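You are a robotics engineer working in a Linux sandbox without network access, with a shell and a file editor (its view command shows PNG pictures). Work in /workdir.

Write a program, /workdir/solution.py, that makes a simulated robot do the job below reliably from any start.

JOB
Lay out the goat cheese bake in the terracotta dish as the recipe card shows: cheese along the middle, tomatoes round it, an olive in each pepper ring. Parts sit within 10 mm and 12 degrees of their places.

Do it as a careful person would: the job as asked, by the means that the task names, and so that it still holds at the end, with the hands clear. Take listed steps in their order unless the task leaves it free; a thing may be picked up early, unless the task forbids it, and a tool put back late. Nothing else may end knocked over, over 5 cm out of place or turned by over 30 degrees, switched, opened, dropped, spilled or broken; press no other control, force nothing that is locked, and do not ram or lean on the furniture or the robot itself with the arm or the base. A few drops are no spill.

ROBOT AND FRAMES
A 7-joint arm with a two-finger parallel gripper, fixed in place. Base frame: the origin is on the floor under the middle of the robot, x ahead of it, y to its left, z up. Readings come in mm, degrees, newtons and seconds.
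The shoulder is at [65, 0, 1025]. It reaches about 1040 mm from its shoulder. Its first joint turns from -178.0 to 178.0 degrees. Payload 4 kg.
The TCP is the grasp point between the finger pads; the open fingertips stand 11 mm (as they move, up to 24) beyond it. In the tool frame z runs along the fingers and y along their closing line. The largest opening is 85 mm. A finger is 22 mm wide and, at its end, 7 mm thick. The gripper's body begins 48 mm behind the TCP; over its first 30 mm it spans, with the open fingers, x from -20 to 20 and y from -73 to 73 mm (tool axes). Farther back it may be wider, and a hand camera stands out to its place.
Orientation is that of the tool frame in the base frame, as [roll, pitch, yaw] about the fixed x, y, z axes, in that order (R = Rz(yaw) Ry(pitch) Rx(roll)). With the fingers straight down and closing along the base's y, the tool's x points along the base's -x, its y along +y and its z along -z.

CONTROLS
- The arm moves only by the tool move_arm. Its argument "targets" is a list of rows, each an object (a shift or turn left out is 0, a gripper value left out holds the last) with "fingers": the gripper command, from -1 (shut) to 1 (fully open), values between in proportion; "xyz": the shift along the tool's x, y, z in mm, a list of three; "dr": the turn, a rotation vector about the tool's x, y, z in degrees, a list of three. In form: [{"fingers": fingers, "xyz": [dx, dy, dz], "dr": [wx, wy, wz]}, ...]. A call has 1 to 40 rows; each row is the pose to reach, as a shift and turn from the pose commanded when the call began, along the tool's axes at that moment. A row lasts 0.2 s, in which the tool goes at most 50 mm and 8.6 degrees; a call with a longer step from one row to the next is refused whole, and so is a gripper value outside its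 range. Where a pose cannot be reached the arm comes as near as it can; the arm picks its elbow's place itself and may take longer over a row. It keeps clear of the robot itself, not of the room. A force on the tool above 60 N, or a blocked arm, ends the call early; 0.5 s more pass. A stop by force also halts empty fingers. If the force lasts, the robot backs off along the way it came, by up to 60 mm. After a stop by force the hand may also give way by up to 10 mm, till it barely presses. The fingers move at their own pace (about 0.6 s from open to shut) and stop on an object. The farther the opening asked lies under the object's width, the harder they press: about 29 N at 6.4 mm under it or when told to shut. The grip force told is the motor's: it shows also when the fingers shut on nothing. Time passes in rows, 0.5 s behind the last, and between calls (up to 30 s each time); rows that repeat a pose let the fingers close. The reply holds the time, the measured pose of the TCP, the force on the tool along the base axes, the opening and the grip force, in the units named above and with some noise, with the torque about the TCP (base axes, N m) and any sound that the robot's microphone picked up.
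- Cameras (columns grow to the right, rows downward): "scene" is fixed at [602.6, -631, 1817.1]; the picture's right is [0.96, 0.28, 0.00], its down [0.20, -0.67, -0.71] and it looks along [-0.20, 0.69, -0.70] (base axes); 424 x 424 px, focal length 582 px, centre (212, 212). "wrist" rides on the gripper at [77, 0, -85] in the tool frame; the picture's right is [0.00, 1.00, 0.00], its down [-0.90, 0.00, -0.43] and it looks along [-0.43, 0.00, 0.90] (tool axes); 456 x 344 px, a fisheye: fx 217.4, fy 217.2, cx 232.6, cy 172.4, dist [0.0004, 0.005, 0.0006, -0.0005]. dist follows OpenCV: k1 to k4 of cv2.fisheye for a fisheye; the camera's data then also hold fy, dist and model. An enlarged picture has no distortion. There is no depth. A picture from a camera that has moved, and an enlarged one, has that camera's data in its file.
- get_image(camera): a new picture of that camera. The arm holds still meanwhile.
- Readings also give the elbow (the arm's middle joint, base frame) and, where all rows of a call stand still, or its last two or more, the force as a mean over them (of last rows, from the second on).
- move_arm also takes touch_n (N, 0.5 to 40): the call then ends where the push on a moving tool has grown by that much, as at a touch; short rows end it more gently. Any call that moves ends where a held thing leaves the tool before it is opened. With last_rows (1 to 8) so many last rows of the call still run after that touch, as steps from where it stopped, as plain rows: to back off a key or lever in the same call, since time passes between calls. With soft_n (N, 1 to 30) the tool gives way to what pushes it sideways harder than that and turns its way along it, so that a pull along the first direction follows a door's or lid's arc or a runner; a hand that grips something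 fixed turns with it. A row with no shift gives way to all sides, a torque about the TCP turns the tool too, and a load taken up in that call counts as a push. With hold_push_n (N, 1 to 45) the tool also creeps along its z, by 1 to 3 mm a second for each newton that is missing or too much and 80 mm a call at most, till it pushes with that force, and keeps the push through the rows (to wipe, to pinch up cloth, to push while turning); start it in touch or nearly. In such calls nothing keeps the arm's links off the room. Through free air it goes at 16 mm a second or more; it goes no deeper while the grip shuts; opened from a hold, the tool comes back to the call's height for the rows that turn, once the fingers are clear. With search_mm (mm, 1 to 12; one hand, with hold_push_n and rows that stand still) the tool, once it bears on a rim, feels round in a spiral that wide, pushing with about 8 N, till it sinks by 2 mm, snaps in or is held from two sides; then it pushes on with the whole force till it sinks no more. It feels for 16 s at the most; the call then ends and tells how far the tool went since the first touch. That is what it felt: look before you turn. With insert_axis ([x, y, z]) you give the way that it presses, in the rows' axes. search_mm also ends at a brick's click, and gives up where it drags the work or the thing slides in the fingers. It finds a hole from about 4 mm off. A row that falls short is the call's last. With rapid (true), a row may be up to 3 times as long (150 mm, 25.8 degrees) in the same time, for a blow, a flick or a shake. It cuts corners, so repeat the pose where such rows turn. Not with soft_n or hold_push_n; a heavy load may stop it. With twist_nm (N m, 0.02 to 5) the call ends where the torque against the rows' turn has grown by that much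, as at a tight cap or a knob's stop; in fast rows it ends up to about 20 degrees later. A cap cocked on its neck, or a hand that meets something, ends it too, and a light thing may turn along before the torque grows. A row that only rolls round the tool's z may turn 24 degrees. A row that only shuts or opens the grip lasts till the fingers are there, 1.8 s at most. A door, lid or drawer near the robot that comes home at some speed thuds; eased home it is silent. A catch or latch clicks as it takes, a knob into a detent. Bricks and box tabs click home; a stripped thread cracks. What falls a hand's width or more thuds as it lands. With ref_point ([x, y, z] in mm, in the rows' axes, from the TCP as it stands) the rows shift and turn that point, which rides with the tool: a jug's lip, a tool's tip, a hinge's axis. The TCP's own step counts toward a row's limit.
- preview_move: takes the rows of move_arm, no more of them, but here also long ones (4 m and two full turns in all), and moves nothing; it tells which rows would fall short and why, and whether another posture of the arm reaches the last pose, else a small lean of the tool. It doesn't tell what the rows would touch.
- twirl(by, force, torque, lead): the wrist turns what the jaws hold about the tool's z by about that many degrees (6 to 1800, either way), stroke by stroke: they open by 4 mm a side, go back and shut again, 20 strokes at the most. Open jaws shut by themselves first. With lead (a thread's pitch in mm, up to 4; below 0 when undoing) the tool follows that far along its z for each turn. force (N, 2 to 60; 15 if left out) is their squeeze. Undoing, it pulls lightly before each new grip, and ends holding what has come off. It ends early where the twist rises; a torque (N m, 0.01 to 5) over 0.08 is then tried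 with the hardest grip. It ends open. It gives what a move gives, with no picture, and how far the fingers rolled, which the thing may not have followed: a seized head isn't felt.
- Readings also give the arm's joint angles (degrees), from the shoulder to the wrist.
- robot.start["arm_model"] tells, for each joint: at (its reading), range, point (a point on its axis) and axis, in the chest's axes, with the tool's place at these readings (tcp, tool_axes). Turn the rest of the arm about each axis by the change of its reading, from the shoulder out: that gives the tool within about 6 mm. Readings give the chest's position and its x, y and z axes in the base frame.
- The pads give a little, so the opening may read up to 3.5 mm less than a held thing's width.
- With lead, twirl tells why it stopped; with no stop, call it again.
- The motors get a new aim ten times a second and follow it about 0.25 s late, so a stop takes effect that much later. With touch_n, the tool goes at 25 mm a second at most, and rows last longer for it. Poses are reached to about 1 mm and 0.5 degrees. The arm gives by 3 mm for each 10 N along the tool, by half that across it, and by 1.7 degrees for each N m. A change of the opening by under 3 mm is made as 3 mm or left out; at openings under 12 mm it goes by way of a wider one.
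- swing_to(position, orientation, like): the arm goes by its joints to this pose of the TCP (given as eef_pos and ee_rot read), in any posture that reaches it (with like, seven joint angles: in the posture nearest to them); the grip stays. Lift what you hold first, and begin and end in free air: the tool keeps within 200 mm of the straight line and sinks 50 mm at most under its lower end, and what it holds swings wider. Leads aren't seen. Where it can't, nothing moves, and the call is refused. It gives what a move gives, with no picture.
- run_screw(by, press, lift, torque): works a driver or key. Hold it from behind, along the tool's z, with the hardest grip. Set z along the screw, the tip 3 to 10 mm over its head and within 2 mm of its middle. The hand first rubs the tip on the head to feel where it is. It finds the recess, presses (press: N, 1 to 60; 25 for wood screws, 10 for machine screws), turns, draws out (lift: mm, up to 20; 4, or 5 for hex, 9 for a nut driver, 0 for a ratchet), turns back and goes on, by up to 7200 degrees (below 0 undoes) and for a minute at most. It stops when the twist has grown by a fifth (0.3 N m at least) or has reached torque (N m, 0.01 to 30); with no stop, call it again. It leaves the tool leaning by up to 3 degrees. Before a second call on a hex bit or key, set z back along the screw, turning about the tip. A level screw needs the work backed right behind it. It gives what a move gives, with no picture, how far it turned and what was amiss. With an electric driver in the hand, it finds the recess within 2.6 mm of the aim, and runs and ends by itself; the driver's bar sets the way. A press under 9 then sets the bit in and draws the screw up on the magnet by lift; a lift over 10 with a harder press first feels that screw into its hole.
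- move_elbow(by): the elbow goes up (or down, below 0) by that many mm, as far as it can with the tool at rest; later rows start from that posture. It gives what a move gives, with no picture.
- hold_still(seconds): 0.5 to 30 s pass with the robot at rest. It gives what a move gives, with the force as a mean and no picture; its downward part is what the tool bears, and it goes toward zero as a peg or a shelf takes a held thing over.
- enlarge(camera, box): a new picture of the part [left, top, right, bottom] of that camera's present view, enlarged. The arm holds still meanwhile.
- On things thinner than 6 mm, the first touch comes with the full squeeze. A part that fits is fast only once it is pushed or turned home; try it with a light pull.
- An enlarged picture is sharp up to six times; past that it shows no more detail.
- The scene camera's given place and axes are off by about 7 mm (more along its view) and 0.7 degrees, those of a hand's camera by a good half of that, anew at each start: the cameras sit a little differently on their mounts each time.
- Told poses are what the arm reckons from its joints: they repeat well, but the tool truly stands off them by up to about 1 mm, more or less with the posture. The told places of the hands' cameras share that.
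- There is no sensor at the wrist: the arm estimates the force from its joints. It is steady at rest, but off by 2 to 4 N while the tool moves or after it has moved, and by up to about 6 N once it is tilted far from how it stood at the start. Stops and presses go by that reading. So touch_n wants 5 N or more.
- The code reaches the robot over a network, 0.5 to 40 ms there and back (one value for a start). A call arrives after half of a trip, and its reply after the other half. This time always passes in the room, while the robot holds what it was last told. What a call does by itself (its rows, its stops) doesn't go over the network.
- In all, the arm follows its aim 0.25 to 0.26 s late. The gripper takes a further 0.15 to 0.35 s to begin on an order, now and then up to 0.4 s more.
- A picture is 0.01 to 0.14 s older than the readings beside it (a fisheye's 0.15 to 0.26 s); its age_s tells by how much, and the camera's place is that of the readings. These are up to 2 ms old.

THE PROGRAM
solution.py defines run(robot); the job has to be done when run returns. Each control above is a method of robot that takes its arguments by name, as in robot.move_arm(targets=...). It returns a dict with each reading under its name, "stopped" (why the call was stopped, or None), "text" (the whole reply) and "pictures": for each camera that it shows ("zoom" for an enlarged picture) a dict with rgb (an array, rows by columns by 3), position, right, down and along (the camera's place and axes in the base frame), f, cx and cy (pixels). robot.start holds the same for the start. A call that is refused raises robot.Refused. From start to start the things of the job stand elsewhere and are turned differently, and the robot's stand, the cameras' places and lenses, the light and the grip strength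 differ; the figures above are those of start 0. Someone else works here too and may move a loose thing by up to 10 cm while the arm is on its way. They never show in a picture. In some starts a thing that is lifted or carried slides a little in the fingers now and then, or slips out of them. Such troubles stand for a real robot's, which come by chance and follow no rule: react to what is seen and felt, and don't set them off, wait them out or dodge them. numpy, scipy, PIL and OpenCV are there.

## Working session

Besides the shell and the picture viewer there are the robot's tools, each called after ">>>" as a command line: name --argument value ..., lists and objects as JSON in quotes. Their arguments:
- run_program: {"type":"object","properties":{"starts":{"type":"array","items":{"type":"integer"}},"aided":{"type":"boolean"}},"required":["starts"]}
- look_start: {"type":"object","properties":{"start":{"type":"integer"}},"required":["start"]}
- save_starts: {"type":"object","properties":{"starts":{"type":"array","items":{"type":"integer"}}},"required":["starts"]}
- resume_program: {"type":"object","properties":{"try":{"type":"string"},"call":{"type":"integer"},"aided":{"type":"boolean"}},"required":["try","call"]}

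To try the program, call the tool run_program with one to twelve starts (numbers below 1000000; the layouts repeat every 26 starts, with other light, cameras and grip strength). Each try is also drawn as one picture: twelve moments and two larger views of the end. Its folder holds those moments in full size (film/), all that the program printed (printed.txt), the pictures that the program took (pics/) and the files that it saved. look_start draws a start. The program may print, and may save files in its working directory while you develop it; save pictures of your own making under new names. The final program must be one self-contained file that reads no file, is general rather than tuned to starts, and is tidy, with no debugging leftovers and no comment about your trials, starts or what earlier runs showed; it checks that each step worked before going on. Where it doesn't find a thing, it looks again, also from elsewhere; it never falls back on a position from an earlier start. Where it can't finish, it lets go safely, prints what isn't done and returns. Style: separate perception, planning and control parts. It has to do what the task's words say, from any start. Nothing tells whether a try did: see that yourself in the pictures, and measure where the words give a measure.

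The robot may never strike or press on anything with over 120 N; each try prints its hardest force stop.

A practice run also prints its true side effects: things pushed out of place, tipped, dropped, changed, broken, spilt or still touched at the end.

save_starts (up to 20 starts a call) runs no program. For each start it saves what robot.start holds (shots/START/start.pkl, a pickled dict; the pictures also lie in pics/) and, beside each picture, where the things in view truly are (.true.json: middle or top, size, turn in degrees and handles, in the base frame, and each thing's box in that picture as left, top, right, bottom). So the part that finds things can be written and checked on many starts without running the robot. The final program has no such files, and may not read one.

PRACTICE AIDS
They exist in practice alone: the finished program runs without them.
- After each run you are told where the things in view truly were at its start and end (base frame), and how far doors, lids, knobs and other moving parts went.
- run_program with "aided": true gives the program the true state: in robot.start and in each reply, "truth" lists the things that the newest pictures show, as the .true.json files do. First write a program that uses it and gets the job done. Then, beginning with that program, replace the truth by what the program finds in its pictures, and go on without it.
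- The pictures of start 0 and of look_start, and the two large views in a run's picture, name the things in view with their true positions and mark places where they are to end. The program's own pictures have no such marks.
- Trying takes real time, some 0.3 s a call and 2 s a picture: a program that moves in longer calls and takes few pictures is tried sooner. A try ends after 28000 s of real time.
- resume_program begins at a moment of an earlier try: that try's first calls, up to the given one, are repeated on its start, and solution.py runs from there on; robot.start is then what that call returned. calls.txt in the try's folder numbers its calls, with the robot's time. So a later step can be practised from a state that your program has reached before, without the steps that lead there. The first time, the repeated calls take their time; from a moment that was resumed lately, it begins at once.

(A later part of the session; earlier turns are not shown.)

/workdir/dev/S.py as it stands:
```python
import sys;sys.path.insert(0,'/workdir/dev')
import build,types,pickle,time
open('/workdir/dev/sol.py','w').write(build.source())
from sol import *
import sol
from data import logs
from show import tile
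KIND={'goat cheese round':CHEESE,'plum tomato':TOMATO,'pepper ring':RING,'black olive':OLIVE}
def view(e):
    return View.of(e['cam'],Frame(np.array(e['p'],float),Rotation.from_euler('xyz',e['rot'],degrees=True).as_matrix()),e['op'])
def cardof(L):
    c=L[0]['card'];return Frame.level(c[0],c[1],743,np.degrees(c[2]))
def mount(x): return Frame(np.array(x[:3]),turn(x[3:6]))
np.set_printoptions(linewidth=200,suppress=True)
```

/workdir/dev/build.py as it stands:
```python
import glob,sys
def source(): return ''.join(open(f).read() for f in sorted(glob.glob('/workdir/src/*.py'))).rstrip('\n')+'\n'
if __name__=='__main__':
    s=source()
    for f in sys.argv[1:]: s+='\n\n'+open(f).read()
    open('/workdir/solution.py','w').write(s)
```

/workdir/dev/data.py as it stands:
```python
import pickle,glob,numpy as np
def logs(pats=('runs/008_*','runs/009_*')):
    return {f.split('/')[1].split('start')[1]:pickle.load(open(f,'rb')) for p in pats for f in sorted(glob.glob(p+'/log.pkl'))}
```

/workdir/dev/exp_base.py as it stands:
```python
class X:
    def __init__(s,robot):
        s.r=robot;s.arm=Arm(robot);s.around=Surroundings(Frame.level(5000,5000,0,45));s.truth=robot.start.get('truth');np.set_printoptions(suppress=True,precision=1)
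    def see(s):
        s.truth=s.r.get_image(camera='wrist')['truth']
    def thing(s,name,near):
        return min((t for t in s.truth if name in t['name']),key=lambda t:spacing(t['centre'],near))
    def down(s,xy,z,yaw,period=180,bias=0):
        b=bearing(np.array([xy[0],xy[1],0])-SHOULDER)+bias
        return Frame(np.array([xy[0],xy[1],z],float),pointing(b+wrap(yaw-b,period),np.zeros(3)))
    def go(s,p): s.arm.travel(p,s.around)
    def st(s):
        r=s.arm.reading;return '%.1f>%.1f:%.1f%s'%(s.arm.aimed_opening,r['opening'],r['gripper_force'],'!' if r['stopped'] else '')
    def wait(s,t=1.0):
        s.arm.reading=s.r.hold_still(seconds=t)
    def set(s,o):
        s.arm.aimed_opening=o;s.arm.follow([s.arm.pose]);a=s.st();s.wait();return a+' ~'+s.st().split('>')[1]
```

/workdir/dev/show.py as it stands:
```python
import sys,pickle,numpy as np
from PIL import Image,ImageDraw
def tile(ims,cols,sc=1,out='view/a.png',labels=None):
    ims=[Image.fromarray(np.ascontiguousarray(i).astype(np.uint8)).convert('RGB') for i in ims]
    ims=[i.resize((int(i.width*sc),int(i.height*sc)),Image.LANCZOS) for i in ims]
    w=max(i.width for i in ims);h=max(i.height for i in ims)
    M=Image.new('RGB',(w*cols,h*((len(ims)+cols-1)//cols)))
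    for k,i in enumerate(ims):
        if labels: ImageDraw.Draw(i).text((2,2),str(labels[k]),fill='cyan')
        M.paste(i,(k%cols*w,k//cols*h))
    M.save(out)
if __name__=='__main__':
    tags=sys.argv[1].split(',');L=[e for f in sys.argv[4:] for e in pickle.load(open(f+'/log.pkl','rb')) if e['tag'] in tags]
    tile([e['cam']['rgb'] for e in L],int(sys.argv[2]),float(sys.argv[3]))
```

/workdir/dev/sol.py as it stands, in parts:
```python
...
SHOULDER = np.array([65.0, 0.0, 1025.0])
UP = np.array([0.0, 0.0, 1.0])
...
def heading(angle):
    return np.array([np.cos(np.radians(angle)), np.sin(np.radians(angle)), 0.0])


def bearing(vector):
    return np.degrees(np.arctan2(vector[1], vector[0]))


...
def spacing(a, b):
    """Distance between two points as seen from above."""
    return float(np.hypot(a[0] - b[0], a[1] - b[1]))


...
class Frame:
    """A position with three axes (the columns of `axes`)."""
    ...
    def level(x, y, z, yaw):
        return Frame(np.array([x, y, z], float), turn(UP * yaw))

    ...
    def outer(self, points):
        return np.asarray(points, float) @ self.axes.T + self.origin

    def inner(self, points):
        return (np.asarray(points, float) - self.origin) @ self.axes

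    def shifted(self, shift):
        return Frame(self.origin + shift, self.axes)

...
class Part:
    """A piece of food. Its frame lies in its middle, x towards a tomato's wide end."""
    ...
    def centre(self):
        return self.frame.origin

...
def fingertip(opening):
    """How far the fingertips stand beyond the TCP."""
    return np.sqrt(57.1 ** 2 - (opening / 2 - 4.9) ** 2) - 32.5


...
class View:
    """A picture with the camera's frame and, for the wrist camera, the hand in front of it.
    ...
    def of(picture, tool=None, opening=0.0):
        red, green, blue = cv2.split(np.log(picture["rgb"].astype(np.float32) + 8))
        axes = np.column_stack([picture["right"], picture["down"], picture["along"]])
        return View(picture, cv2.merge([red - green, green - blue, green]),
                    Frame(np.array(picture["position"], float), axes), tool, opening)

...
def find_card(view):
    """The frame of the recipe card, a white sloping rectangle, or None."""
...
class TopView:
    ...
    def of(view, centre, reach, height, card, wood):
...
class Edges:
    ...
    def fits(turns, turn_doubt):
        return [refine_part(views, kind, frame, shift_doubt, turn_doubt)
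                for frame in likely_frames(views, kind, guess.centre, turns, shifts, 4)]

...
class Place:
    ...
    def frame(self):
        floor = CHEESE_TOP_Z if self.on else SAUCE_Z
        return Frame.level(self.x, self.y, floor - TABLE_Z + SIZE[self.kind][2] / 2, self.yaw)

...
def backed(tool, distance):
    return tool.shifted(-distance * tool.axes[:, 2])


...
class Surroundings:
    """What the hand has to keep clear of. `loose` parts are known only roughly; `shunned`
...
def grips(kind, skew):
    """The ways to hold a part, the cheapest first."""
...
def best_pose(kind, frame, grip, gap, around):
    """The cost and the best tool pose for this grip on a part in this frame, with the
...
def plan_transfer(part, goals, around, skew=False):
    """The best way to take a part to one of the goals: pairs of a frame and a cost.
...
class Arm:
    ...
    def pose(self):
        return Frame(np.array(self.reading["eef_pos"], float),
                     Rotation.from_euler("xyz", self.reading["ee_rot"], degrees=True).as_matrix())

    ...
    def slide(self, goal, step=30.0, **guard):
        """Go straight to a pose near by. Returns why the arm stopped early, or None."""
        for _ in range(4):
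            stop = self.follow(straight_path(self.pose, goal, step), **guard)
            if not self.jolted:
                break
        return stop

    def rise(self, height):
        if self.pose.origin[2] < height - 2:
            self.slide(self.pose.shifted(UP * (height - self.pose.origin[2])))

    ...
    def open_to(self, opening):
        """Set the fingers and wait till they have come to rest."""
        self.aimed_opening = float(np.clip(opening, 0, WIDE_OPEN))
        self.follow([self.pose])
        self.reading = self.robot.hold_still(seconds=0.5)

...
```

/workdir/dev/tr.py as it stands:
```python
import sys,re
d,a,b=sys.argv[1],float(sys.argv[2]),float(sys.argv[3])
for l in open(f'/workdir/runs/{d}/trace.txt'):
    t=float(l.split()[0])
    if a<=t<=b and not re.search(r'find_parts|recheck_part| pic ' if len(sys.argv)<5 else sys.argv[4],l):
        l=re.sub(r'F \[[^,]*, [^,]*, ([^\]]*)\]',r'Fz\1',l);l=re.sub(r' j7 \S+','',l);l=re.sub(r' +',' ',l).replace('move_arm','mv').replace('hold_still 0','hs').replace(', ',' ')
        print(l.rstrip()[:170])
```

>>> run_program --starts '[0,1,2,3,7,15,18,20]' --aided true

```text
start 0: the program ran to its end; ended at 710 s after 488 calls; force stops 0; side effects: none; picture: runs/025_start0/film.png
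truly, at the start (base frame, mm): terracotta dish middle [320.0, 467.0, 762.0], turned -2.0 degrees; plum tomato middle [-31.0, 642.0, 760.0], turned 48.0 degrees; plum tomato middle [33.0, 578.0, 760.0], turned 54.0 degrees; plum tomato middle [30.0, 702.0, 760.0], turned 51.0 degrees; plum tomato middle [93.0, 638.0, 760.0], turned 38.0 degrees; plum tomato middle [90.0, 762.0, 760.0], turned 40.0 degrees; plum tomato middle [153.0, 698.0, 760.0], turned 54.0 degrees; goat cheese round middle [662.0, 278.0, 750.0], turned 77.0 degrees; pepper ring middle [656.0, 55.0, 745.0], turned 20.0 degrees; black olive middle [571.0, 33.0, 748.0], turned -62.0 degrees; goat cheese round middle [233.0, 198.0, 750.0], turned 47.0 degrees; pepper ring middle [300.0, 151.0, 745.0], turned -64.0 degrees; black olive middle [403.0, 34.0, 748.0], turned 169.0 degrees; goat cheese round middle [450.0, 93.0, 762.0], turned -122.0 degrees; pepper ring middle [400.0, 161.0, 757.0], turned -20.0 degrees; black olive middle [539.0, 345.0, 749.0], turned -11.0 degrees
truly, at the end (base frame, mm): terracotta dish middle [320.0, 467.0, 762.0], turned -2.0 degrees; plum tomato middle [317.0, 407.0, 768.0], turned -3.0 degrees; plum tomato middle [392.0, 410.0, 768.0], turned 13.0 degrees; plum tomato middle [323.0, 528.0, 768.0], turned -3.0 degrees; plum tomato middle [249.0, 523.0, 768.0], turned 14.0 degrees; plum tomato middle [397.0, 518.0, 768.0], turned -17.0 degrees; plum tomato middle [242.0, 418.0, 768.0], turned -20.0 degrees; goat cheese round middle [264.0, 470.0, 761.0], turned 118.0 degrees; pepper ring middle [319.0, 466.0, 776.0], turned 76.0 degrees; black olive middle [380.0, 463.0, 780.0], turned -10.0 degrees; goat cheese round middle [320.0, 467.0, 761.0], turned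 44.0 degrees; pepper ring middle [260.0, 469.0, 776.0], turned -22.0 degrees; black olive middle [260.0, 472.0, 780.0], turned 175.0 degrees; goat cheese round middle [378.0, 465.0, 761.0], turned -93.0 degrees; pepper ring middle [380.0, 464.0, 776.0], turned 8.0 degrees; black olive middle [320.0, 468.0, 780.0], turned -5.0 degrees
Trying again: no room or reach to move the pepper ring.
Trying again: no room or reach to move the pepper ring.
Trying again: no room or reach to move the pepper ring.
Trying again: the fingers did not get hold of the olive.
The bake is laid out.

start 1: the program ran to its end; ended at 1324 s after 1108 calls; force stops 0; side effects: none; picture: runs/025_start1/film.png
truly, at the start (base frame, mm): terracotta dish middle [259.0, 515.0, 762.0], turned 48.0 degrees; plum tomato middle [-42.0, 643.0, 760.0], turned 66.0 degrees; plum tomato middle [37.0, 601.0, 760.0], turned 72.0 degrees; plum tomato middle [-3.0, 718.0, 760.0], turned 69.0 degrees; plum tomato middle [77.0, 677.0, 760.0], turned 56.0 degrees; plum tomato middle [36.0, 794.0, 760.0], turned 58.0 degrees; plum tomato middle [116.0, 752.0, 760.0], turned 72.0 degrees; goat cheese round middle [318.0, 223.0, 750.0], turned 55.0 degrees; pepper ring middle [600.0, 19.0, 745.0], turned 2.0 degrees; black olive middle [641.0, 298.0, 760.0], turned -78.0 degrees; goat cheese round middle [417.0, 89.0, 750.0], turned 107.0 degrees; pepper ring middle [356.0, 374.0, 745.0], turned 71.0 degrees; black olive middle [734.0, 219.0, 748.0], turned 60.0 degrees; goat cheese round middle [434.0, 263.0, 762.0], turned 88.0 degrees; pepper ring middle [745.0, 423.0, 745.0], turned -41.0 degrees; black olive middle [506.0, 310.0, 760.0], turned 11.0 degrees
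truly, at the end (base frame, mm): terracotta dish middle [259.0, 515.0, 762.0], turned 48.0 degrees; plum tomato middle [-42.0, 643.0, 760.0], turned 66.0 degrees; plum tomato middle [37.0, 601.0, 760.0], turned 72.0 degrees; plum tomato middle [274.0, 597.0, 768.0], turned 51.0 degrees; plum tomato middle [170.0, 496.0, 768.0], turned 64.0 degrees; plum tomato middle [36.0, 794.0, 760.0], turned 58.0 degrees; plum tomato middle [116.0, 752.0, 760.0], turned 72.0 degrees; goat cheese round middle [259.0, 515.0, 761.0], turned 87.0 degrees; pepper ring middle [258.0, 514.0, 776.0], turned 65.0 degrees; black olive middle [257.0, 515.0, 780.0], turned -140.0 degrees; goat cheese round middle [225.0, 468.0, 761.0], turned 174.0 degrees; pepper ring middle [299.0, 559.0, 776.0], turned 86.0 degrees; black olive middle [299.0, 560.0, 780.0], turned 45.0 degrees; goat cheese round middle [305.0, 564.0, 761.0], turned 120.0 degrees; pepper ring middle [218.0, 472.0, 776.0], turned -9.0 degrees; black olive middle [220.0, 470.0, 780.0], turned 42.0 degrees
room or reach to move the tomato.
Trying again: no room or reach to move the tomato.
Trying again: no room or reach to move the tomato.
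Trying again: no room or reach to move the tomato.
Trying again: no room or reach to move the tomato.
Trying again: no room or reach to move the tomato.
Trying again: no room or reach to move the tomato.
Trying again: no room or reach to move the tomato.
Trying again: no room or reach to move the tomato.
Trying again: no room or reach to move the tomato.
Trying again: no room or reach to move the tomato.
Trying again: no room or reach to move the tomato.
Trying again: no room or reach to move the tomato.
Trying again: no room or reach to move the tomato.
Trying again: no room or reach to move the tomato.
Trying again: no room or reach to move the tomato.
Trying again: no room or reach to move the tomato.
Trying again: no room or reach to move the tomato.
Trying again: no room or reach to move the tomato.
Trying again: no room or reach to move the tomato.
Trying again: no room or reach to move the tomato.
Trying again: no room or reach to move the tomato.
Trying again: no room or reach to move the tomato.
Trying again: no room or reach to move the tomato.
Trying again: no room or reach to move the tomato.
Trying again: no room or reach to move the tomato.
Trying again: no room or reach to move the tomato.
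Trying again: no room or reach to move the tomato.
Trying again: no room or reach to move the tomato.
Trying again: no room or reach to move the tomato.
Trying again: no room or reach to move the tomato.
Trying again: no room or reach to move the tomato.
Trying again: no room or reach to move the tomato.
Trying again: no room or reach to move the tomato.
Trying again: no room or reach to move the tomato.
Trying again: no room or reach to move the tomato.
Trying again: no room or reach to move the tomato.
Trying again: no room or reach to move the tomato.
Trying again: no room or reach to move the tomato.
Trying again: no room or reach to move the tomato.
Trying again: no room or reach to move the tomato.
Trying again: no room or reach to move the tomato.
Trying again: no room or reach to move the tomato.
Trying again: no room or reach to move the tomato.
Trying again: no room or reach to move the tomato.
Trying again: no room or reach to move the tomato.
Not done: tomato at (74, 51) in the dish; tomato at (0, 61) in the dish; tomato at (-74, -51) in the dish; tomato at (74, -51) in the dish; tomato at (0, -61) in the dish

start 2: the program ran to its end; ended at 725 s after 503 calls; force stops 0; side effects: none; picture: runs/025_start2/film.png
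truly, at the start (base frame, mm): terracotta dish middle [352.0, 500.0, 762.0], turned 136.0 degrees; plum tomato middle [-30.0, 700.0, 760.0], turned 32.0 degrees; plum tomato middle [14.0, 622.0, 760.0], turned 39.0 degrees; plum tomato middle [45.0, 742.0, 760.0], turned 36.0 degrees; plum tomato middle [88.0, 663.0, 760.0], turned 22.0 degrees; plum tomato middle [119.0, 783.0, 760.0], turned 24.0 degrees; plum tomato middle [163.0, 704.0, 760.0], turned 38.0 degrees; goat cheese round middle [550.0, 302.0, 762.0], turned -5.0 degrees; pepper ring middle [299.0, 322.0, 745.0], turned 28.0 degrees; black olive middle [308.0, 204.0, 748.0], turned -129.0 degrees; goat cheese round middle [578.0, 182.0, 762.0], turned 32.0 degrees; pepper ring middle [701.0, 110.0, 745.0], turned 99.0 degrees; black olive middle [432.0, 320.0, 748.0], turned 47.0 degrees; goat cheese round middle [482.0, 226.0, 762.0], turned -148.0 degrees; pepper ring middle [767.0, 301.0, 745.0], turned 133.0 degrees; black olive middle [418.0, 104.0, 748.0], turned -94.0 degrees
truly, at the end (base frame, mm): terracotta dish middle [352.0, 500.0, 762.0], turned 136.0 degrees; plum tomato middle [308.0, 456.0, 768.0], turned -44.0 degrees; plum tomato middle [262.0, 515.0, 768.0], turned -61.0 degrees; plum tomato middle [437.0, 489.0, 770.0], turned -56.0 degrees; plum tomato middle [332.0, 595.0, 768.0], turned -24.0 degrees; plum tomato middle [394.0, 546.0, 768.0], turned -44.0 degrees; plum tomato middle [367.0, 412.0, 768.0], turned -27.0 degrees; goat cheese round middle [353.0, 494.0, 761.0], turned 47.0 degrees; pepper ring middle [395.0, 459.0, 776.0], turned 30.0 degrees; black olive middle [394.0, 458.0, 780.0], turned -49.0 degrees; goat cheese round middle [311.0, 541.0, 761.0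], turned 77.0 degrees; pepper ring middle [352.0, 502.0, 776.0], turned 174.0 degrees; black olive middle [309.0, 542.0, 780.0], turned 139.0 degrees; goat cheese round middle [394.0, 462.0, 761.0], turned -86.0 degrees; pepper ring middle [308.0, 543.0, 776.0], turned 166.0 degrees; black olive middle [354.0, 503.0, 780.0], turned -47.0 degrees
Trying again: stopped on the way: stopped in row 18: the held thing left the tool; the commanded pose is now the measured one.
Trying again: the fingers did not get hold of the tomato.
The bake is laid out.

start 3: the program ran to its end; ended at 702 s after 485 calls; force stops 0; side effects: none; picture: runs/025_start3/film.png
truly, at the start (base frame, mm): terracotta dish middle [370.0, 382.0, 762.0], turned -44.0 degrees; plum tomato middle [68.0, 653.0, 760.0], turned 34.0 degrees; plum tomato middle [114.0, 575.0, 760.0], turned 40.0 degrees; plum tomato middle [141.0, 696.0, 760.0], turned 37.0 degrees; plum tomato middle [187.0, 618.0, 760.0], turned 24.0 degrees; plum tomato middle [215.0, 739.0, 760.0], turned 26.0 degrees; plum tomato middle [260.0, 662.0, 760.0], turned 40.0 degrees; goat cheese round middle [300.0, 170.0, 750.0], turned 109.0 degrees; pepper ring middle [584.0, 292.0, 752.0], turned 131.0 degrees; black olive middle [646.0, 261.0, 748.0], turned 37.0 degrees; goat cheese round middle [615.0, -45.0, 757.0], turned -70.0 degrees; pepper ring middle [554.0, 184.0, 757.0], turned 96.0 degrees; black olive middle [431.0, 85.0, 760.0], turned 136.0 degrees; goat cheese round middle [776.0, 148.0, 750.0], turned 149.0 degrees; pepper ring middle [713.0, 226.0, 745.0], turned -80.0 degrees; black olive middle [745.0, 53.0, 748.0], turned -55.0 degrees
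truly, at the end (base frame, mm): terracotta dish middle [370.0, 382.0, 762.0], turned -44.0 degrees; plum tomato middle [411.0, 423.0, 768.0], turned -46.0 degrees; plum tomato middle [353.0, 470.0, 768.0], turned -28.0 degrees; plum tomato middle [279.0, 396.0, 768.0], turned -61.0 degrees; plum tomato middle [388.0, 292.0, 768.0], turned -27.0 degrees; plum tomato middle [328.0, 337.0, 768.0], turned -42.0 degrees; plum tomato middle [460.0, 367.0, 768.0], turned -60.0 degrees; goat cheese round middle [370.0, 380.0, 761.0], turned 160.0 degrees; pepper ring middle [370.0, 381.0, 776.0], turned -175.0 degrees; black olive middle [372.0, 380.0, 780.0], turned 132.0 degrees; goat cheese round middle [413.0, 343.0, 761.0], turned -42.0 degrees; pepper ring middle [413.0, 339.0, 776.0], turned 126.0 degrees; black olive middle [326.0, 422.0, 780.0], turned -43.0 degrees; goat cheese round middle [329.0, 422.0, 761.0], turned -164.0 degrees; pepper ring middle [327.0, 422.0, 776.0], turned -40.0 degrees; black olive middle [413.0, 339.0, 780.0], turned -46.0 degrees
Trying again: stopped on the way: stopped in row 7: the held thing left the tool; the commanded pose is now the measured one.
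Trying again: the pepper ring has moved.
The bake is laid out.

start 7: the program ran to its end; ended at 746 s after 543 calls; force stops 0; side effects: none; picture: runs/025_start7/film.png
truly, at the start (base frame, mm): terracotta dish middle [337.0, 441.0, 762.0], turned -123.0 degrees; plum tomato middle [9.0, 649.0, 760.0], turned 40.0 degrees; plum tomato middle [64.0, 577.0, 760.0], turned 47.0 degrees; plum tomato middle [77.0, 700.0, 760.0], turned 44.0 degrees; plum tomato middle [132.0, 628.0, 760.0], turned 30.0 degrees; plum tomato middle [145.0, 751.0, 760.0], turned 32.0 degrees; plum tomato middle [199.0, 680.0, 760.0], turned 46.0 degrees; goat cheese round middle [430.0, 79.0, 750.0], turned 87.0 degrees; pepper ring middle [467.0, 240.0, 757.0], turned 146.0 degrees; black olive middle [552.0, 25.0, 748.0], turned -32.0 degrees; goat cheese round middle [652.0, 321.0, 756.0], turned 129.0 degrees; pepper ring middle [577.0, 113.0, 757.0], turned 62.0 degrees; black olive middle [670.0, 153.0, 749.0], turned 8.0 degrees; goat cheese round middle [585.0, 409.0, 750.0], turned 14.0 degrees; pepper ring middle [663.0, 236.0, 757.0], turned -154.0 degrees; black olive middle [483.0, 344.0, 748.0], turned -73.0 degrees
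truly, at the end (base frame, mm): terracotta dish middle [337.0, 441.0, 762.0], turned -123.0 degrees; plum tomato middle [340.0, 349.0, 768.0], turned 40.0 degrees; plum tomato middle [252.0, 403.0, 768.0], turned 73.0 degrees; plum tomato middle [388.0, 406.0, 768.0], turned 57.0 degrees; plum tomato middle [285.0, 473.0, 768.0], turned 57.0 degrees; plum tomato middle [332.0, 530.0, 768.0], turned 42.0 degrees; plum tomato middle [420.0, 473.0, 768.0], turned 73.0 degrees; goat cheese round middle [363.0, 490.0, 761.0], turned 131.0 degrees; pepper ring middle [336.0, 440.0, 776.0], turned 173.0 degrees; black olive middle [303.0, 389.0, 780.0], turned 53.0 degrees; goat cheese round middle [337.0, 441.0, 761.0], turned 139.0 degrees; pepper ring middle [577.0, 113.0, 757.0], turned 62.0 degrees; black olive middle [338.0, 441.0, 780.0], turned 56.0 degrees; goat cheese round middle [304.0, 395.0, 761.0], turned 24.0 degrees; pepper ring middle [304.0, 390.0, 776.0], turned -142.0 degrees; black olive middle [483.0, 344.0, 748.0], turned -73.0 degrees
Trying again: the fingers did not get hold of the cheese round.
Trying again: no room or reach to move the pepper ring.
Trying again: no room or reach to move the pepper ring.
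Trying again: no room or reach to move the pepper ring.
Trying again: no room or reach to move the pepper ring.
Trying again: no room or reach to move the pepper ring.
Trying again: no room or reach to move the pepper ring.
Trying again: no room or reach to move the pepper ring.
Trying again: no room or reach to move the pepper ring.
Trying again: no room or reach to move the pepper ring.
Trying again: no room or reach to move the pepper ring.
Trying again: no room or reach to move the pepper ring.
Trying again: no room or reach to move the pepper ring.
Trying again: no room or reach to move the pepper ring.
Trying again: no room or reach to move the pepper ring.
Not done: pepper ring at (60, 0) in the dish; olive at (60, 0) in the dish

start 15: the program ran to its end; ended at 746 s after 496 calls; force stops 0; side effects: none; picture: runs/025_start15/film.png
truly, at the start (base frame, mm): terracotta dish middle [410.0, 368.0, 762.0], turned -40.0 degrees; plum tomato middle [94.0, 617.0, 760.0], turned 38.0 degrees; plum tomato middle [146.0, 544.0, 760.0], turned 45.0 degrees; plum tomato middle [164.0, 666.0, 760.0], turned 42.0 degrees; plum tomato middle [216.0, 593.0, 760.0], turned 29.0 degrees; plum tomato middle [233.0, 715.0, 760.0], turned 30.0 degrees; plum tomato middle [285.0, 642.0, 760.0], turned 44.0 degrees; goat cheese round middle [359.0, 145.0, 750.0], turned -34.0 degrees; pepper ring middle [655.0, 194.0, 757.0], turned 106.0 degrees; black olive middle [620.0, 150.0, 760.0], turned -101.0 degrees; goat cheese round middle [533.0, 94.0, 762.0], turned -153.0 degrees; pepper ring middle [263.0, 211.0, 745.0], turned 123.0 degrees; black olive middle [430.0, 91.0, 748.0], turned 116.0 degrees; goat cheese round middle [740.0, 184.0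, 750.0], turned 14.0 degrees; pepper ring middle [666.0, -60.0, 757.0], turned -160.0 degrees; black olive middle [795.0, 2.0, 749.0], turned 47.0 degrees
truly, at the end (base frame, mm): terracotta dish middle [410.0, 368.0, 762.0], turned -40.0 degrees; plum tomato middle [451.0, 416.0, 768.0], turned -41.0 degrees; plum tomato middle [503.0, 361.0, 768.0], turned -55.0 degrees; plum tomato middle [318.0, 375.0, 768.0], turned -57.0 degrees; plum tomato middle [433.0, 280.0, 768.0], turned -24.0 degrees; plum tomato middle [372.0, 321.0, 768.0], turned -39.0 degrees; plum tomato middle [387.0, 456.0, 768.0], turned -24.0 degrees; goat cheese round middle [411.0, 369.0, 761.0], turned -58.0 degrees; pepper ring middle [411.0, 368.0, 776.0], turned 142.0 degrees; black olive middle [363.0, 407.0, 780.0], turned -43.0 degrees; goat cheese round middle [458.0, 332.0, 761.0], turned -162.0 degrees; pepper ring middle [364.0, 406.0, 776.0], turned 127.0 degrees; black olive middle [411.0, 368.0, 780.0], turned 135.0 degrees; goat cheese round middle [367.0, 403.0, 761.0], turned 50.0 degrees; pepper ring middle [458.0, 331.0, 776.0], turned -125.0 degrees; black olive middle [459.0, 331.0, 780.0], turned 141.0 degrees
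Trying again: the tomato has moved.
Trying again: no room or reach to move the pepper ring.
Trying again: no room or reach to move the pepper ring.
The bake is laid out.

start 18: the program ran to its end; ended at 624 s after 423 calls; force stops 0; side effects: none; picture: runs/025_start18/film.png
truly, at the start (base frame, mm): terracotta dish middle [356.0, 357.0, 762.0], turned -45.0 degrees; plum tomato middle [19.0, 515.0, 760.0], turned 46.0 degrees; plum tomato middle [80.0, 449.0, 760.0], turned 52.0 degrees; plum tomato middle [81.0, 573.0, 760.0], turned 49.0 degrees; plum tomato middle [142.0, 506.0, 760.0], turned 36.0 degrees; plum tomato middle [144.0, 630.0, 760.0], turned 38.0 degrees; plum tomato middle [205.0, 564.0, 760.0], turned 52.0 degrees; goat cheese round middle [277.0, 197.0, 750.0], turned 134.0 degrees; pepper ring middle [741.0, 93.0, 754.0], turned -153.0 degrees; black olive middle [579.0, 339.0, 748.0], turned -24.0 degrees; goat cheese round middle [701.0, -9.0, 750.0], turned 57.0 degrees; pepper ring middle [653.0, -107.0, 745.0], turned 160.0 degrees; black olive middle [621.0, 129.0, 760.0], turned 21.0 degrees; goat cheese round middle [570.0, 264.0, 762.0], turned -45.0 degrees; pepper ring middle [519.0, -78.0, 745.0], turned 179.0 degrees; black olive middle [656.0, 284.0, 748.0], turned -69.0 degrees
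truly, at the end (base frame, mm): terracotta dish middle [356.0, 357.0, 762.0], turned -45.0 degrees; plum tomato middle [341.0, 447.0, 768.0], turned -31.0 degrees; plum tomato middle [444.0, 341.0, 768.0], turned -62.0 degrees; plum tomato middle [371.0, 266.0, 768.0], turned -28.0 degrees; plum tomato middle [312.0, 313.0, 768.0], turned -45.0 degrees; plum tomato middle [397.0, 400.0, 768.0], turned -45.0 degrees; plum tomato middle [266.0, 371.0, 768.0], turned -62.0 degrees; goat cheese round middle [355.0, 358.0, 761.0], turned 179.0 degrees; pepper ring middle [398.0, 316.0, 776.0], turned -112.0 degrees; black olive middle [399.0, 315.0, 780.0], turned -46.0 degrees; goat cheese round middle [314.0, 400.0, 761.0], turned 118.0 degrees; pepper ring middle [356.0, 357.0, 776.0], turned -140.0 degrees; black olive middle [310.0, 400.0, 780.0], turned 131.0 degrees; goat cheese round middle [398.0, 317.0, 761.0], turned -74.0 degrees; pepper ring middle [313.0, 400.0, 776.0], turned -135.0 degrees; black olive middle [356.0, 357.0, 780.0], turned 135.0 degrees
The bake is laid out.

start 20: the program ran to its end; ended at 830 s after 606 calls; force stops 0; side effects: none; picture: runs/025_start20/film.png
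truly, at the start (base frame, mm): terracotta dish middle [447.0, 507.0, 762.0], turned -49.0 degrees; plum tomato middle [81.0, 641.0, 760.0], turned 51.0 degrees; plum tomato middle [147.0, 580.0, 760.0], turned 57.0 degrees; plum tomato middle [138.0, 704.0, 760.0], turned 54.0 degrees; plum tomato middle [204.0, 643.0, 760.0], turned 41.0 degrees; plum tomato middle [195.0, 767.0, 760.0], turned 43.0 degrees; plum tomato middle [262.0, 706.0, 760.0], turned 57.0 degrees; goat cheese round middle [349.0, 351.0, 750.0], turned -164.0 degrees; pepper ring middle [515.0, 170.0, 753.0], turned -105.0 degrees; black olive middle [666.0, 76.0, 748.0], turned -149.0 degrees; goat cheese round middle [696.0, 196.0, 762.0], turned -23.0 degrees; pepper ring middle [565.0, 87.0, 745.0], turned 101.0 degrees; black olive middle [704.0, 419.0, 748.0], turned -18.0 degrees; goat cheese round middle [431.0, 262.0, 750.0], turned 164.0 degrees; pepper ring middle [583.0, 227.0, 757.0], turned -31.0 degrees; black olive middle [669.0, 269.0, 760.0], turned -159.0 degrees
truly, at the end (base frame, mm): terracotta dish middle [447.0, 507.0, 762.0], turned -49.0 degrees; plum tomato middle [437.0, 597.0, 768.0], turned -33.0 degrees; plum tomato middle [492.0, 548.0, 768.0], turned -50.0 degrees; plum tomato middle [399.0, 469.0, 768.0], turned -46.0 degrees; plum tomato middle [456.0, 416.0, 768.0], turned -33.0 degrees; plum tomato middle [538.0, 487.0, 768.0], turned -67.0 degrees; plum tomato middle [359.0, 530.0, 768.0], turned -65.0 degrees; goat cheese round middle [447.0, 507.0, 761.0], turned -123.0 degrees; pepper ring middle [446.0, 508.0, 776.0], turned -97.0 degrees; black olive middle [446.0, 510.0, 779.0], turned -46.0 degrees; goat cheese round middle [486.0, 467.0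, 761.0], turned 48.0 degrees; pepper ring middle [407.0, 553.0, 776.0], turned 141.0 degrees; black olive middle [704.0, 419.0, 748.0], turned -18.0 degrees; goat cheese round middle [410.0, 551.0, 761.0], turned -155.0 degrees; pepper ring middle [617.0, 292.0, 757.0], turned -31.0 degrees; black olive middle [407.0, 553.0, 780.0], turned -54.0 degrees
Trying again: no room or reach to move the pepper ring.
Trying again: no room or reach to move the pepper ring.
Trying again: no room or reach to move the pepper ring.
Trying again: no room or reach to move the pepper ring.
Trying again: no room or reach to move the pepper ring.
Trying again: no room or reach to move the pepper ring.
Trying again: no room or reach to move the pepper ring.
Trying again: no room or reach to move the pepper ring.
Trying again: no room or reach to move the pepper ring.
Trying again: no room or reach to move the pepper ring.
Trying again: no room or reach to move the pepper ring.
Trying again: no room or reach to move the pepper ring.
Trying again: the fingers did not get hold of the pepper ring.
Trying again: no room or reach to move the pepper ring.
Not done: cheese round at (-60, 0) in the dish; pepper ring at (60, 0) in the dish; olive at (60, 0) in the dish
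```

```bash
cd /workdir && cat > dev/t_none.py <<'E'
from S import *
fr=lambda f:None if f is None else Frame(*f)
pp=lambda p:Part(p[0],fr(p[1]),p[2])
for d in sys.argv[1:]:
    seen=set()
    for P in pickle.load(open('runs/%s/fits.pkl'%d,'rb'))['plans']:
        part=pp(P['part']);G=[(fr(g),c) for g,c in P['goals']];ar=Surroundings(fr(P['card']),fr(P['dish']),fr(P['board']),tuple(map(pp,P['placed'])),tuple(map(pp,P['loose'])),tuple(map(fr,P['shunned'])))
        key=(part.kind,*(G[0][0].origin/15).round())
        if key in seen: continue
        q=plan_transfer(part,G,ar)
        if q.cost<16: continue
        seen.add(key);gs=grips(part.kind,False)
        pick=min(best_pose(part.kind,part.frame,g,8,ar)[0] for g in gs);put=min(best_pose(part.kind,f,g,4,ar)[0] for g in gs for f,c in G)
        print(d,round(P['t']),part.kind,part.centre.round(),'cost %.0f pick %.0f put %.0f'%(q.cost,pick,put),'goal',ar.dish.inner(G[0][0].origin).round())
        if put>10: print('   placed',[(p.kind[:3],*ar.dish.inner(p.centre).round().tolist(),round(p.frame.tilt)) for p in ar.placed if spacing(p.centre,G[0][0].origin)<80],'loose',[(p.kind[:3],*ar.dish.inner(p.centre).round().tolist()) for p in ar.loose])
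E
python3 dev/t_none.py 025_start{0,1,7,15,20}
```

```text
025_start0 276 tomato [154. 699. 760.] cost 20 pick 0 put 17 goal [-74. -51.  28.]
   placed [('che', -57.0, -6.0, 21.0, 0)] loose []
025_start0 466 pepper ring [403. 162. 746.] cost inf pick inf put 0 goal [60. -0. 36.]
025_start0 574 olive [540. 346. 749.] cost 34 pick 13 put 0 goal [-0. -1. 40.]
025_start0 681 olive [380. 462. 780.] cost 20 pick 6 put 0 goal [60. -1. 40.]
025_start1 226 tomato [268. 592. 768.] cost 39 pick 14 put 3 goal [74. 51. 28.]
025_start1 411 tomato [276. 594. 768.] cost inf pick inf put 0 goal [-0. 61. 28.]
025_start1 543 tomato [276. 594. 768.] cost inf pick inf put 20 goal [-74. -51.  28.]
   placed [('che', -58.0, -7.0, 21.0, 0)] loose []
025_start1 741 tomato [276. 594. 768.] cost inf pick inf put 6 goal [ 74. -51.  28.]
025_start1 911 tomato [276. 594. 768.] cost inf pick inf put 0 goal [  0. -61.  28.]
025_start1 1257 olive [733. 219. 749.] cost 35 pick 28 put 0 goal [59. -0. 40.]
025_start7 292 tomato [ 11. 648. 760.] cost 16 pick 0 put 15 goal [-74. -51.  28.]
   placed [('che', -58.0, -5.0, 21.0, 0)] loose [('tom', 79.0, 357.0, 22.0)]
025_start7 472 pepper ring [576. 113. 747.] cost inf pick inf put 0 goal [60.  0. 36.]
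025_start7 684 olive [669. 153. 749.] cost 24 pick 1 put 0 goal [-0. -1. 40.]
025_start15 162 tomato [285. 641. 760.] cost 31 pick 14 put 5 goal [-74.  51.  28.]
025_start15 287 tomato [164. 666. 760.] cost 25 pick 0 put 19 goal [-74. -51.  28.]
   placed [('che', -58.0, -7.0, 21.0, 0)] loose [('tom', -357.0, 152.0, 22.0), ('tom', -294.0, 51.0, 22.0)]
025_start15 526 pepper ring [666. -59. 745.] cost inf pick inf put 0 goal [60. -0. 36.]
025_start15 677 olive [794.   3. 749.] cost inf pick inf put 1 goal [60.  2. 40.]
025_start20 278 tomato [262. 706. 760.] cost 21 pick 0 put 16 goal [-74. -51.  28.]
   placed [('che', -59.0, -5.0, 21.0, 0)] loose [('tom', -261.0, -91.0, 22.0), ('tom', -356.0, -109.0, 22.0)]
025_start20 485 pepper ring [584. 228. 746.] cost inf pick inf put 0 goal [60.  0. 36.]
025_start20 759 olive [666.  76. 749.] cost 23 pick 2 put 0 goal [-0. -0. 40.]
```

```bash
cd /workdir && grep -n "FILL\|RESULT\|TROUBLE" runs/025_start1/trace.txt | head -24 | cut -c1-120; python3 dev/tr.py 025_start1 150 200
```

```text
31:  41.9 ==== FILL cheese round at (-60, 0) in the dish
73:  87.6 RESULT cheese round at (-60, 0) in the dish [0.4 0. ]
74:  87.6 ==== FILL cheese round at (0, 0) in the dish
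117: 121.2 RESULT cheese round at (0, 0) in the dish [0.3 0. ]
118: 121.2 ==== FILL cheese round at (60, 0) in the dish
162: 154.6 RESULT cheese round at (60, 0) in the dish [2.4 0. ]
163: 154.6 ==== FILL tomato at (-74, 51) in the dish
209: 188.1 RESULT tomato at (-74, 51) in the dish [1.  4.4]
210: 188.1 ==== FILL tomato at (74, 51) in the dish
237: 217.0 TROUBLE the tomato slipped out
252: 221.3 ==== FILL tomato at (74, 51) in the dish
276: 242.1 TROUBLE the fingers did not get hold of the tomato
292: 247.7 ==== FILL tomato at (74, 51) in the dish
317: 270.4 TROUBLE the fingers did not get hold of the tomato
334: 276.5 ==== FILL tomato at (74, 51) in the dish
348: 280.9 TROUBLE no room or reach to move the tomato
363: 288.2 ==== FILL tomato at (74, 51) in the dish
377: 292.3 TROUBLE no room or reach to move the tomato
392: 298.6 ==== FILL tomato at (74, 51) in the dish
406: 302.9 TROUBLE no room or reach to move the tomato
421: 309.7 ==== FILL tomato at (74, 51) in the dish
435: 314.1 TROUBLE no room or reach to move the tomato
450: 321.9 ==== FILL tomato at (74, 51) in the dish
464: 326.1 TROUBLE no room or reach to move the tomato
 150.6 #95 mv 4 [298.7 558.6 853.2] Fz1.4 op 53.1/53.2 g 0.1
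 152.8 #96 mv 8 [234.6 450.8 947.2] Fz2.4 op 85.2/85.0 g 0.0
 152.8 measure_dish [258.3 513.8] 47.3 | err [-0.7 -1.2] -0.7 sup 0.71
 154.6 #99 mv 6 [328.0 416.7 947.7] Fz-0.3 op 85.2/85.0 g 0.2
 154.6 measure_part cheese [301.1 558.9 761.1] yaw 0 tilt 0 sc 0.47 | err [ 1.1 -1.1 0.1] dyaw 0 truetilt 0
 154.6 RESULT cheese round at (60 0) in the dish [2.4 0. ]
 154.6 ==== FILL tomato at (-74 51) in the dish
 158.3 #101 mv 13 [74.3 602.7 918.7] Fz-0.3 op 85.2/85.0 g 0.1
 160.1 #104 mv 6 [176.1 601.8 917.8] Fz0.5 op 85.2/85.0 g 0.1
 160.1 measure_part tomato [ 76.3 675.7 760.4] yaw 56 tilt 0 sc 0.66 | err [-0.7 -1.3 0.4] dyaw 0 truetilt 0
 160.1 plan_transfer w 38.5 open 54.5 cost 0.0/6.6 pick tilt 0 tw -33 put tilt 0 tw -14 room 18.8 1.8 nb 4
 162.9 #106 mv 8 [75.8 675.5 829.8] Fz0.0 op 54.3/54.5 g 0.0
 164.0 #107 mv 3 [76.7 675.4 832.1] Fz-1.0 op 54.3/54.5 g 0.1
 167.3 #109 mv 14 T [76.0 676.2 775.6] Fz1.1 op 54.3/54.5 g 0.1
 168.9 #110 mv 3 [75.9 676.3 775.7] Fz1.3 op 36.9/33.1 g 7.1 HELD [ 1.2 0.6 15.7] yaw 0 tilt 0
 169.9 #111 hs [75.9 676.3 775.7] Fz1.3 op 36.9/33.1 g 6.8 HELD [ 1.2 0.6 15.7] yaw 0 tilt 0
 171.4 #112 mv 5 [75.6 675.9 783.9] Fz1.4 op 36.9/33.1 g 6.9 HELD [ 0.8 1.2 14.9] yaw -0 tilt 0
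 172.9 #113 mv 5 [76.6 676.8 834.9] Fz1.3 op 36.9/33.1 g 7.4 HELD [ 0.9 1.1 14.9] yaw 0 tilt 0
 175.6 #114 mv 11 [169.4 495.2 835.3] Fz0.4 op 36.9/33.1 g 6.7 HELD [ 0.2 0.6 15.3] yaw 0 tilt 1
 175.6 measure_dish [263.9 520.5] 43.3 | err [4.9 5.5] -4.7 sup 0.40
 179.2 #116 mv 15 T [169.3 495.6 783.6] Fz-0.8 op 36.9/33.1 g 7.4 HELD [ 0.6 0.4 15.6] yaw 0 tilt 1
 180.7 #117 mv 3 [170.5 495.2 783.3] Fz0.1 op 42.3/42.4 g 0.1
 181.7 #118 hs [170.5 495.2 783.3] Fz0.2 op 42.3/42.4 g 0.1
 183.3 #119 mv 5 [168.9 495.7 823.3] Fz0.4 op 42.9/42.4 g 0.2
 184.4 #120 mv 3 [168.5 495.5 853.4] Fz1.2 op 42.9/42.4 g 0.2
 186.3 #121 mv 7 [235.0 451.0 947.5] Fz2.6 op 85.2/85.0 g 0.0
 186.3 measure_dish [257.7 514.1] 47.3 | err [-1.3 -0.9] -0.7 sup 0.76
 188.1 #124 mv 6 [327.9 415.5 947.4] Fz0.8 op 85.2/85.0 g 0.1
 188.1 measure_part cheese [224.1 467.6 761.4] yaw -0 tilt 0 sc 0.55 | err [-0.9 -0.4 0.4] dyaw 0 truetilt 0
 188.1 measure_part tomato [171.1 495.3 767.7] yaw 60 tilt 0 sc 0.60 | err [ 1.1 -0.7 -0.3] dyaw -4 truetilt 0
 188.1 RESULT tomato at (-74 51) in the dish [1. 4.4]
 188.1 ==== FILL tomato at (74 51) in the dish
 192.7 #126 mv 15 [2.9 643.2 916.7] Fz0.4 op 85.2/85.0 g 0.1
 194.5 #129 mv 6 [104.2 653.7 918.1] Fz1.8 op 85.2/85.0 g 0.2
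 194.5 measure_part tomato [ -3.7 716.9 760.4] yaw 69 tilt 0 sc 0.68 | err [-0.7 -1.1 0.4] dyaw 0 truetilt 0
 194.5 plan_transfer w 38.5 open 54.5 cost 1.0/7.2 pick tilt 8 tw -28 put tilt 8 tw -43 room 39.3 2.3 nb 4
 197.1 #131 mv 8 [-8.0 707.8 831.7] Fz-0.2 op 55.2/54.5 g 0.1
 198.2 #132 mv 3 [-7.1 707.5 831.7] Fz0.5 op 55.2/54.5 g 0.1
```

```bash
cd /workdir && cat > dev/exp10.py <<'E'
def run(robot):
    x=X(robot);arm=x.arm;arm.aimed_opening=33.1
    D=Frame.level(259,515,740,48)
    def st(tag):
        T=arm.reading.get('truth') or x.truth;x.truth=T;c=x.thing('cheese',D.outer([-60,0,0]));t=x.thing('tomato',arm.pose.origin)
        print(tag,D.inner(arm.pose.origin),'%.1f'%arm.opening,'ch',D.inner(c['centre'])[:2],'to',D.inner(t['centre']))
    x.see();st('start');p=arm.pose
    for z in (805,797,792,787,783.5):
        arm.slide(Frame(np.array([169.3,495.6,z]),p.axes),4);st('down')
    for o in (39.5,42.4,46,50):
        arm.open_to(o);st('open')
        if o>42: print('   ',arm.reading['contact_force'])
    arm.slide(backed(arm.pose,40),15);st('up')
E
python3 dev/build.py dev/exp_base.py dev/exp10.py; sed -n 114,118p runs/025_start1/calls.txt | cut -c1-150
```

```text
114 175.6 s move_arm
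115 175.7 s get_image
116 179.2 s move_arm
117 180.7 s move_arm
118 181.7 s hold_still
```

>>> resume_program --try "025_start1" --call 114 --aided true

```text
start 1: the program ran to its end; ended at 194 s after 15 calls; force stops 0; side effects: none; picture: runs/026_start1/film.png
truly, at the start (base frame, mm): terracotta dish middle [259.0, 515.0, 762.0], turned 48.0 degrees; plum tomato middle [-42.0, 643.0, 760.0], turned 66.0 degrees; plum tomato middle [37.0, 601.0, 760.0], turned 72.0 degrees; plum tomato middle [-3.0, 718.0, 760.0], turned 69.0 degrees; plum tomato middle [77.0, 677.0, 760.0], turned 56.0 degrees; plum tomato middle [36.0, 794.0, 760.0], turned 58.0 degrees; plum tomato middle [116.0, 752.0, 760.0], turned 72.0 degrees; goat cheese round middle [318.0, 223.0, 750.0], turned 55.0 degrees; pepper ring middle [600.0, 19.0, 745.0], turned 2.0 degrees; black olive middle [641.0, 298.0, 760.0], turned -78.0 degrees; goat cheese round middle [417.0, 89.0, 750.0], turned 107.0 degrees; pepper ring middle [356.0, 374.0, 745.0], turned 71.0 degrees; black olive middle [734.0, 219.0, 748.0], turned 60.0 degrees; goat cheese round middle [434.0, 263.0, 762.0], turned 88.0 degrees; pepper ring middle [745.0, 423.0, 745.0], turned -41.0 degrees; black olive middle [506.0, 310.0, 760.0], turned 11.0 degrees
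truly, at the end (base frame, mm): terracotta dish middle [259.0, 515.0, 762.0], turned 47.0 degrees; plum tomato middle [-42.0, 643.0, 760.0], turned 66.0 degrees; plum tomato middle [37.0, 601.0, 760.0], turned 72.0 degrees; plum tomato middle [-3.0, 718.0, 760.0], turned 69.0 degrees; plum tomato middle [170.0, 496.0, 768.0], turned 63.0 degrees; plum tomato middle [36.0, 794.0, 760.0], turned 58.0 degrees; plum tomato middle [116.0, 752.0, 760.0], turned 72.0 degrees; goat cheese round middle [259.0, 515.0, 761.0], turned 87.0 degrees; pepper ring middle [600.0, 19.0, 745.0], turned 2.0 degrees; goat cheese round middle [225.0, 468.0, 761.0], turned 175.0 degrees; pepper ring middle [356.0, 374.0, 745.0], turned 71.0 degrees; goat cheese round middle [300.0, 560.0, 761.0], turned 120.0 degrees; pepper ring middle [745.0, 423.0, 745.0], turned -41.0 degrees; black olive middle [506.0, 310.0, 760.0], turned 11.0 degrees; draining tray middle [36.0, 697.0, 747.0], turned -27.0 degrees; recipe card middle [559.0, 696.0, 873.0], turned -53.0 degrees
start [-74.5  53.6  95.3] 36.9 ch [-60.1   1. ] to [-74.4  52.8  80. ]
down [-74.6  54.   64.7] 36.9 ch [-60.1   1. ] to [-73.7  53.4  49. ]
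down [-74.2  53.3  57.5] 36.9 ch [-60.1   1. ] to [-73.7  53.4  42. ]
down [-74.3  53.2  51.8] 36.9 ch [-60.1   1. ] to [-73.7  53.4  36. ]
down [-74.5  54.   47.1] 36.9 ch [-60.1   1. ] to [-73.7  53.4  32. ]
down [-74.5  54.3  43.6] 36.9 ch [-60.1   1. ] to [-73.7  53.4  28. ]
open [-74.6  53.7  43.5] 39.6 ch [-57.7  -6.2] to [-73.7  53.4  28. ]
open [-73.9  52.8  43.3] 42.0 ch [-57.7  -6.2] to [-73.7  53.4  28. ]
    [-0.4, 2.4, 1.0]
open [-73.9  52.4  42.9] 45.9 ch [-57.7  -6.2] to [-73.7  53.4  28. ]
    [-0.4, 2.1, 0.4]
open [-73.9  52.3  43. ] 50.4 ch [-57.7  -6.2] to [-73.7  53.4  28. ]
    [0.1, 1.6, 0.5]
up [-74.8  53.9  83.6] 50.1 ch [-57.7  -6.2] to [-73.7  53.4  28. ]
```

```bash
cd /workdir && cat > dev/exp11.py <<'E'
def run(robot):
    x=X(robot);arm=x.arm;arm.rise(1075)
    card=find_card(View.of(robot.start['pictures']['scene']));x.around=Surroundings(card)
    T=robot.start['truth'];log=open('trace.txt','w')
    def say(*a): print(*a,file=log,flush=True)
    def rows(ops,dz=0,**k):
        t0=arm.reading['clock'];arm.aimed_opening=ops[-1]
        arm.reading=r=robot.move_arm(targets=[{'fingers':o/42.5-1,'xyz':[0,0,-dz*(i+1)]} for i,o in enumerate(ops)],**k)
        return '%.1fs %.1f:%.0f%s'%(r['clock']-t0,r['opening'],r['gripper_force'],'!'*bool(r['stopped']))
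    def look(t,w):
        arm.rise(850);arm.aimed_opening=w
        for _ in range(2):
            x.go(x.down(t['centre'],850,t['yaw']));x.see();t=x.thing(t['name'],t['centre'])
        return t
    near=lambda name:sorted((t for t in T if name in t['name'] and t['tilt']<5),key=lambda t:abs(spacing(t['centre'],SHOULDER)-520))
    ch=look(next(t for t in near('cheese') if t['centre'][2]<755),60);floor=740
    t=look(near('tomato')[0],54);arm.slide(x.down(t['centre'],744+9+fingertip(38.5),t['yaw']),8);rows([33.1]*3);arm.rise(850)
    x.go(x.down(ch['centre'],850,0));x.see()
    n=heading(bearing(np.array(ch['centre'])-SHOULDER)-90)
    methods={'direct':lambda o:rows([o+5.5]*3),'moving':lambda o:rows([o+5.5],.6),'ramp':lambda o:rows([33.1+k for k in range(1,10)]),
      'ramp moving':lambda o:rows([33.1+k for k in range(1,10)],.2),'two step':lambda o:rows([o]*3)+' '+rows([o+5.5]*3),'two step-1':lambda o:rows([o-1]*3)+' '+rows([o+5.5]*3),
      'two step+1':lambda o:rows([o+1]*3)+' '+rows([o+5.5]*3),'direct+12':lambda o:rows([o+12]*3),'direct3.2':lambda o:rows([o+3.2]*3)}
    for k,(name,m) in enumerate(list(methods.items())*2):
        if k%3==0 and k: n=-n
        x.see();ch=x.thing('cheese',ch['centre']);c=np.array(ch['centre'],float)
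        p=x.down(c-n*(24+7+18.3+1.5),floor+9.3+fingertip(38.5),bearing(n)+90)
        if k%3==0: arm.rise(830);x.go(p.shifted(UP*60))
        arm.slide(p,6);x.wait(.5);x.see();c=np.array(x.thing('cheese',c)['centre'],float);o=arm.opening
        s=m(o);x.wait(.5);e=np.array(x.thing('cheese',c)['centre'] if not arm.reading.get('truth') else min((t for t in arm.reading['truth'] if 'cheese' in t['name']),key=lambda t:spacing(t['centre'],c))['centre'],float)
        say(name,'from %.1f'%o,s,'pushed %.1f'%((e-c)@n),'widest %.0f'%(2*((e-arm.pose.origin)@n-31)))
        rows([50]*3);rows([33.1]*3);arm.slide(arm.pose.shifted(UP*3))
E
python3 dev/build.py dev/exp_base.py dev/exp11.py
```

```text
(no output)
```

>>> run_program --starts '[1]' --aided true

```text
start 1: the program ran to its end; ended at 242 s after 197 calls; force stops 0; side effects: bake tomato on the floor; picture: runs/027_start1/film.png
truly, at the start (base frame, mm): terracotta dish middle [259.0, 515.0, 762.0], turned 48.0 degrees; plum tomato middle [-42.0, 643.0, 760.0], turned 66.0 degrees; plum tomato middle [37.0, 601.0, 760.0], turned 72.0 degrees; plum tomato middle [-3.0, 718.0, 760.0], turned 69.0 degrees; plum tomato middle [77.0, 677.0, 760.0], turned 56.0 degrees; plum tomato middle [36.0, 794.0, 760.0], turned 58.0 degrees; plum tomato middle [116.0, 752.0, 760.0], turned 72.0 degrees; goat cheese round middle [318.0, 223.0, 750.0], turned 55.0 degrees; pepper ring middle [600.0, 19.0, 745.0], turned 2.0 degrees; black olive middle [641.0, 298.0, 760.0], turned -78.0 degrees; goat cheese round middle [417.0, 89.0, 750.0], turned 107.0 degrees; pepper ring middle [356.0, 374.0, 745.0], turned 71.0 degrees; black olive middle [734.0, 219.0, 748.0], turned 60.0 degrees; goat cheese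 round middle [434.0, 263.0, 762.0], turned 88.0 degrees; pepper ring middle [745.0, 423.0, 745.0], turned -41.0 degrees; black olive middle [506.0, 310.0, 760.0], turned 11.0 degrees
truly, at the end (base frame, mm): terracotta dish middle [259.0, 515.0, 762.0], turned 48.0 degrees; plum tomato middle [-42.0, 643.0, 760.0], turned 66.0 degrees; plum tomato middle [451.0, 12.0, 17.0], turned 59.0 degrees; plum tomato middle [-3.0, 718.0, 760.0], turned 69.0 degrees; plum tomato middle [77.0, 677.0, 760.0], turned 56.0 degrees; plum tomato middle [36.0, 794.0, 760.0], turned 58.0 degrees; plum tomato middle [116.0, 752.0, 760.0], turned 72.0 degrees; goat cheese round middle [318.0, 223.0, 750.0], turned 55.0 degrees; pepper ring middle [600.0, 19.0, 745.0], turned 2.0 degrees; black olive middle [642.0, 294.0, 760.0], turned -75.0 degrees; goat cheese round middle [417.0, 102.0, 750.0], turned 113.0 degrees; pepper ring middle [356.0, 374.0, 745.0], turned 71.0 degrees; goat cheese round middle [437.0, 247.0, 762.0], turned 91.0 degrees; pepper ring middle [745.0, 423.0, 745.0], turned -41.0 degrees; black olive middle [506.0, 299.0, 760.0], turned 14.0 degrees; prep board middle [543.0, 203.0, 746.0], turned -42.0 degrees
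```

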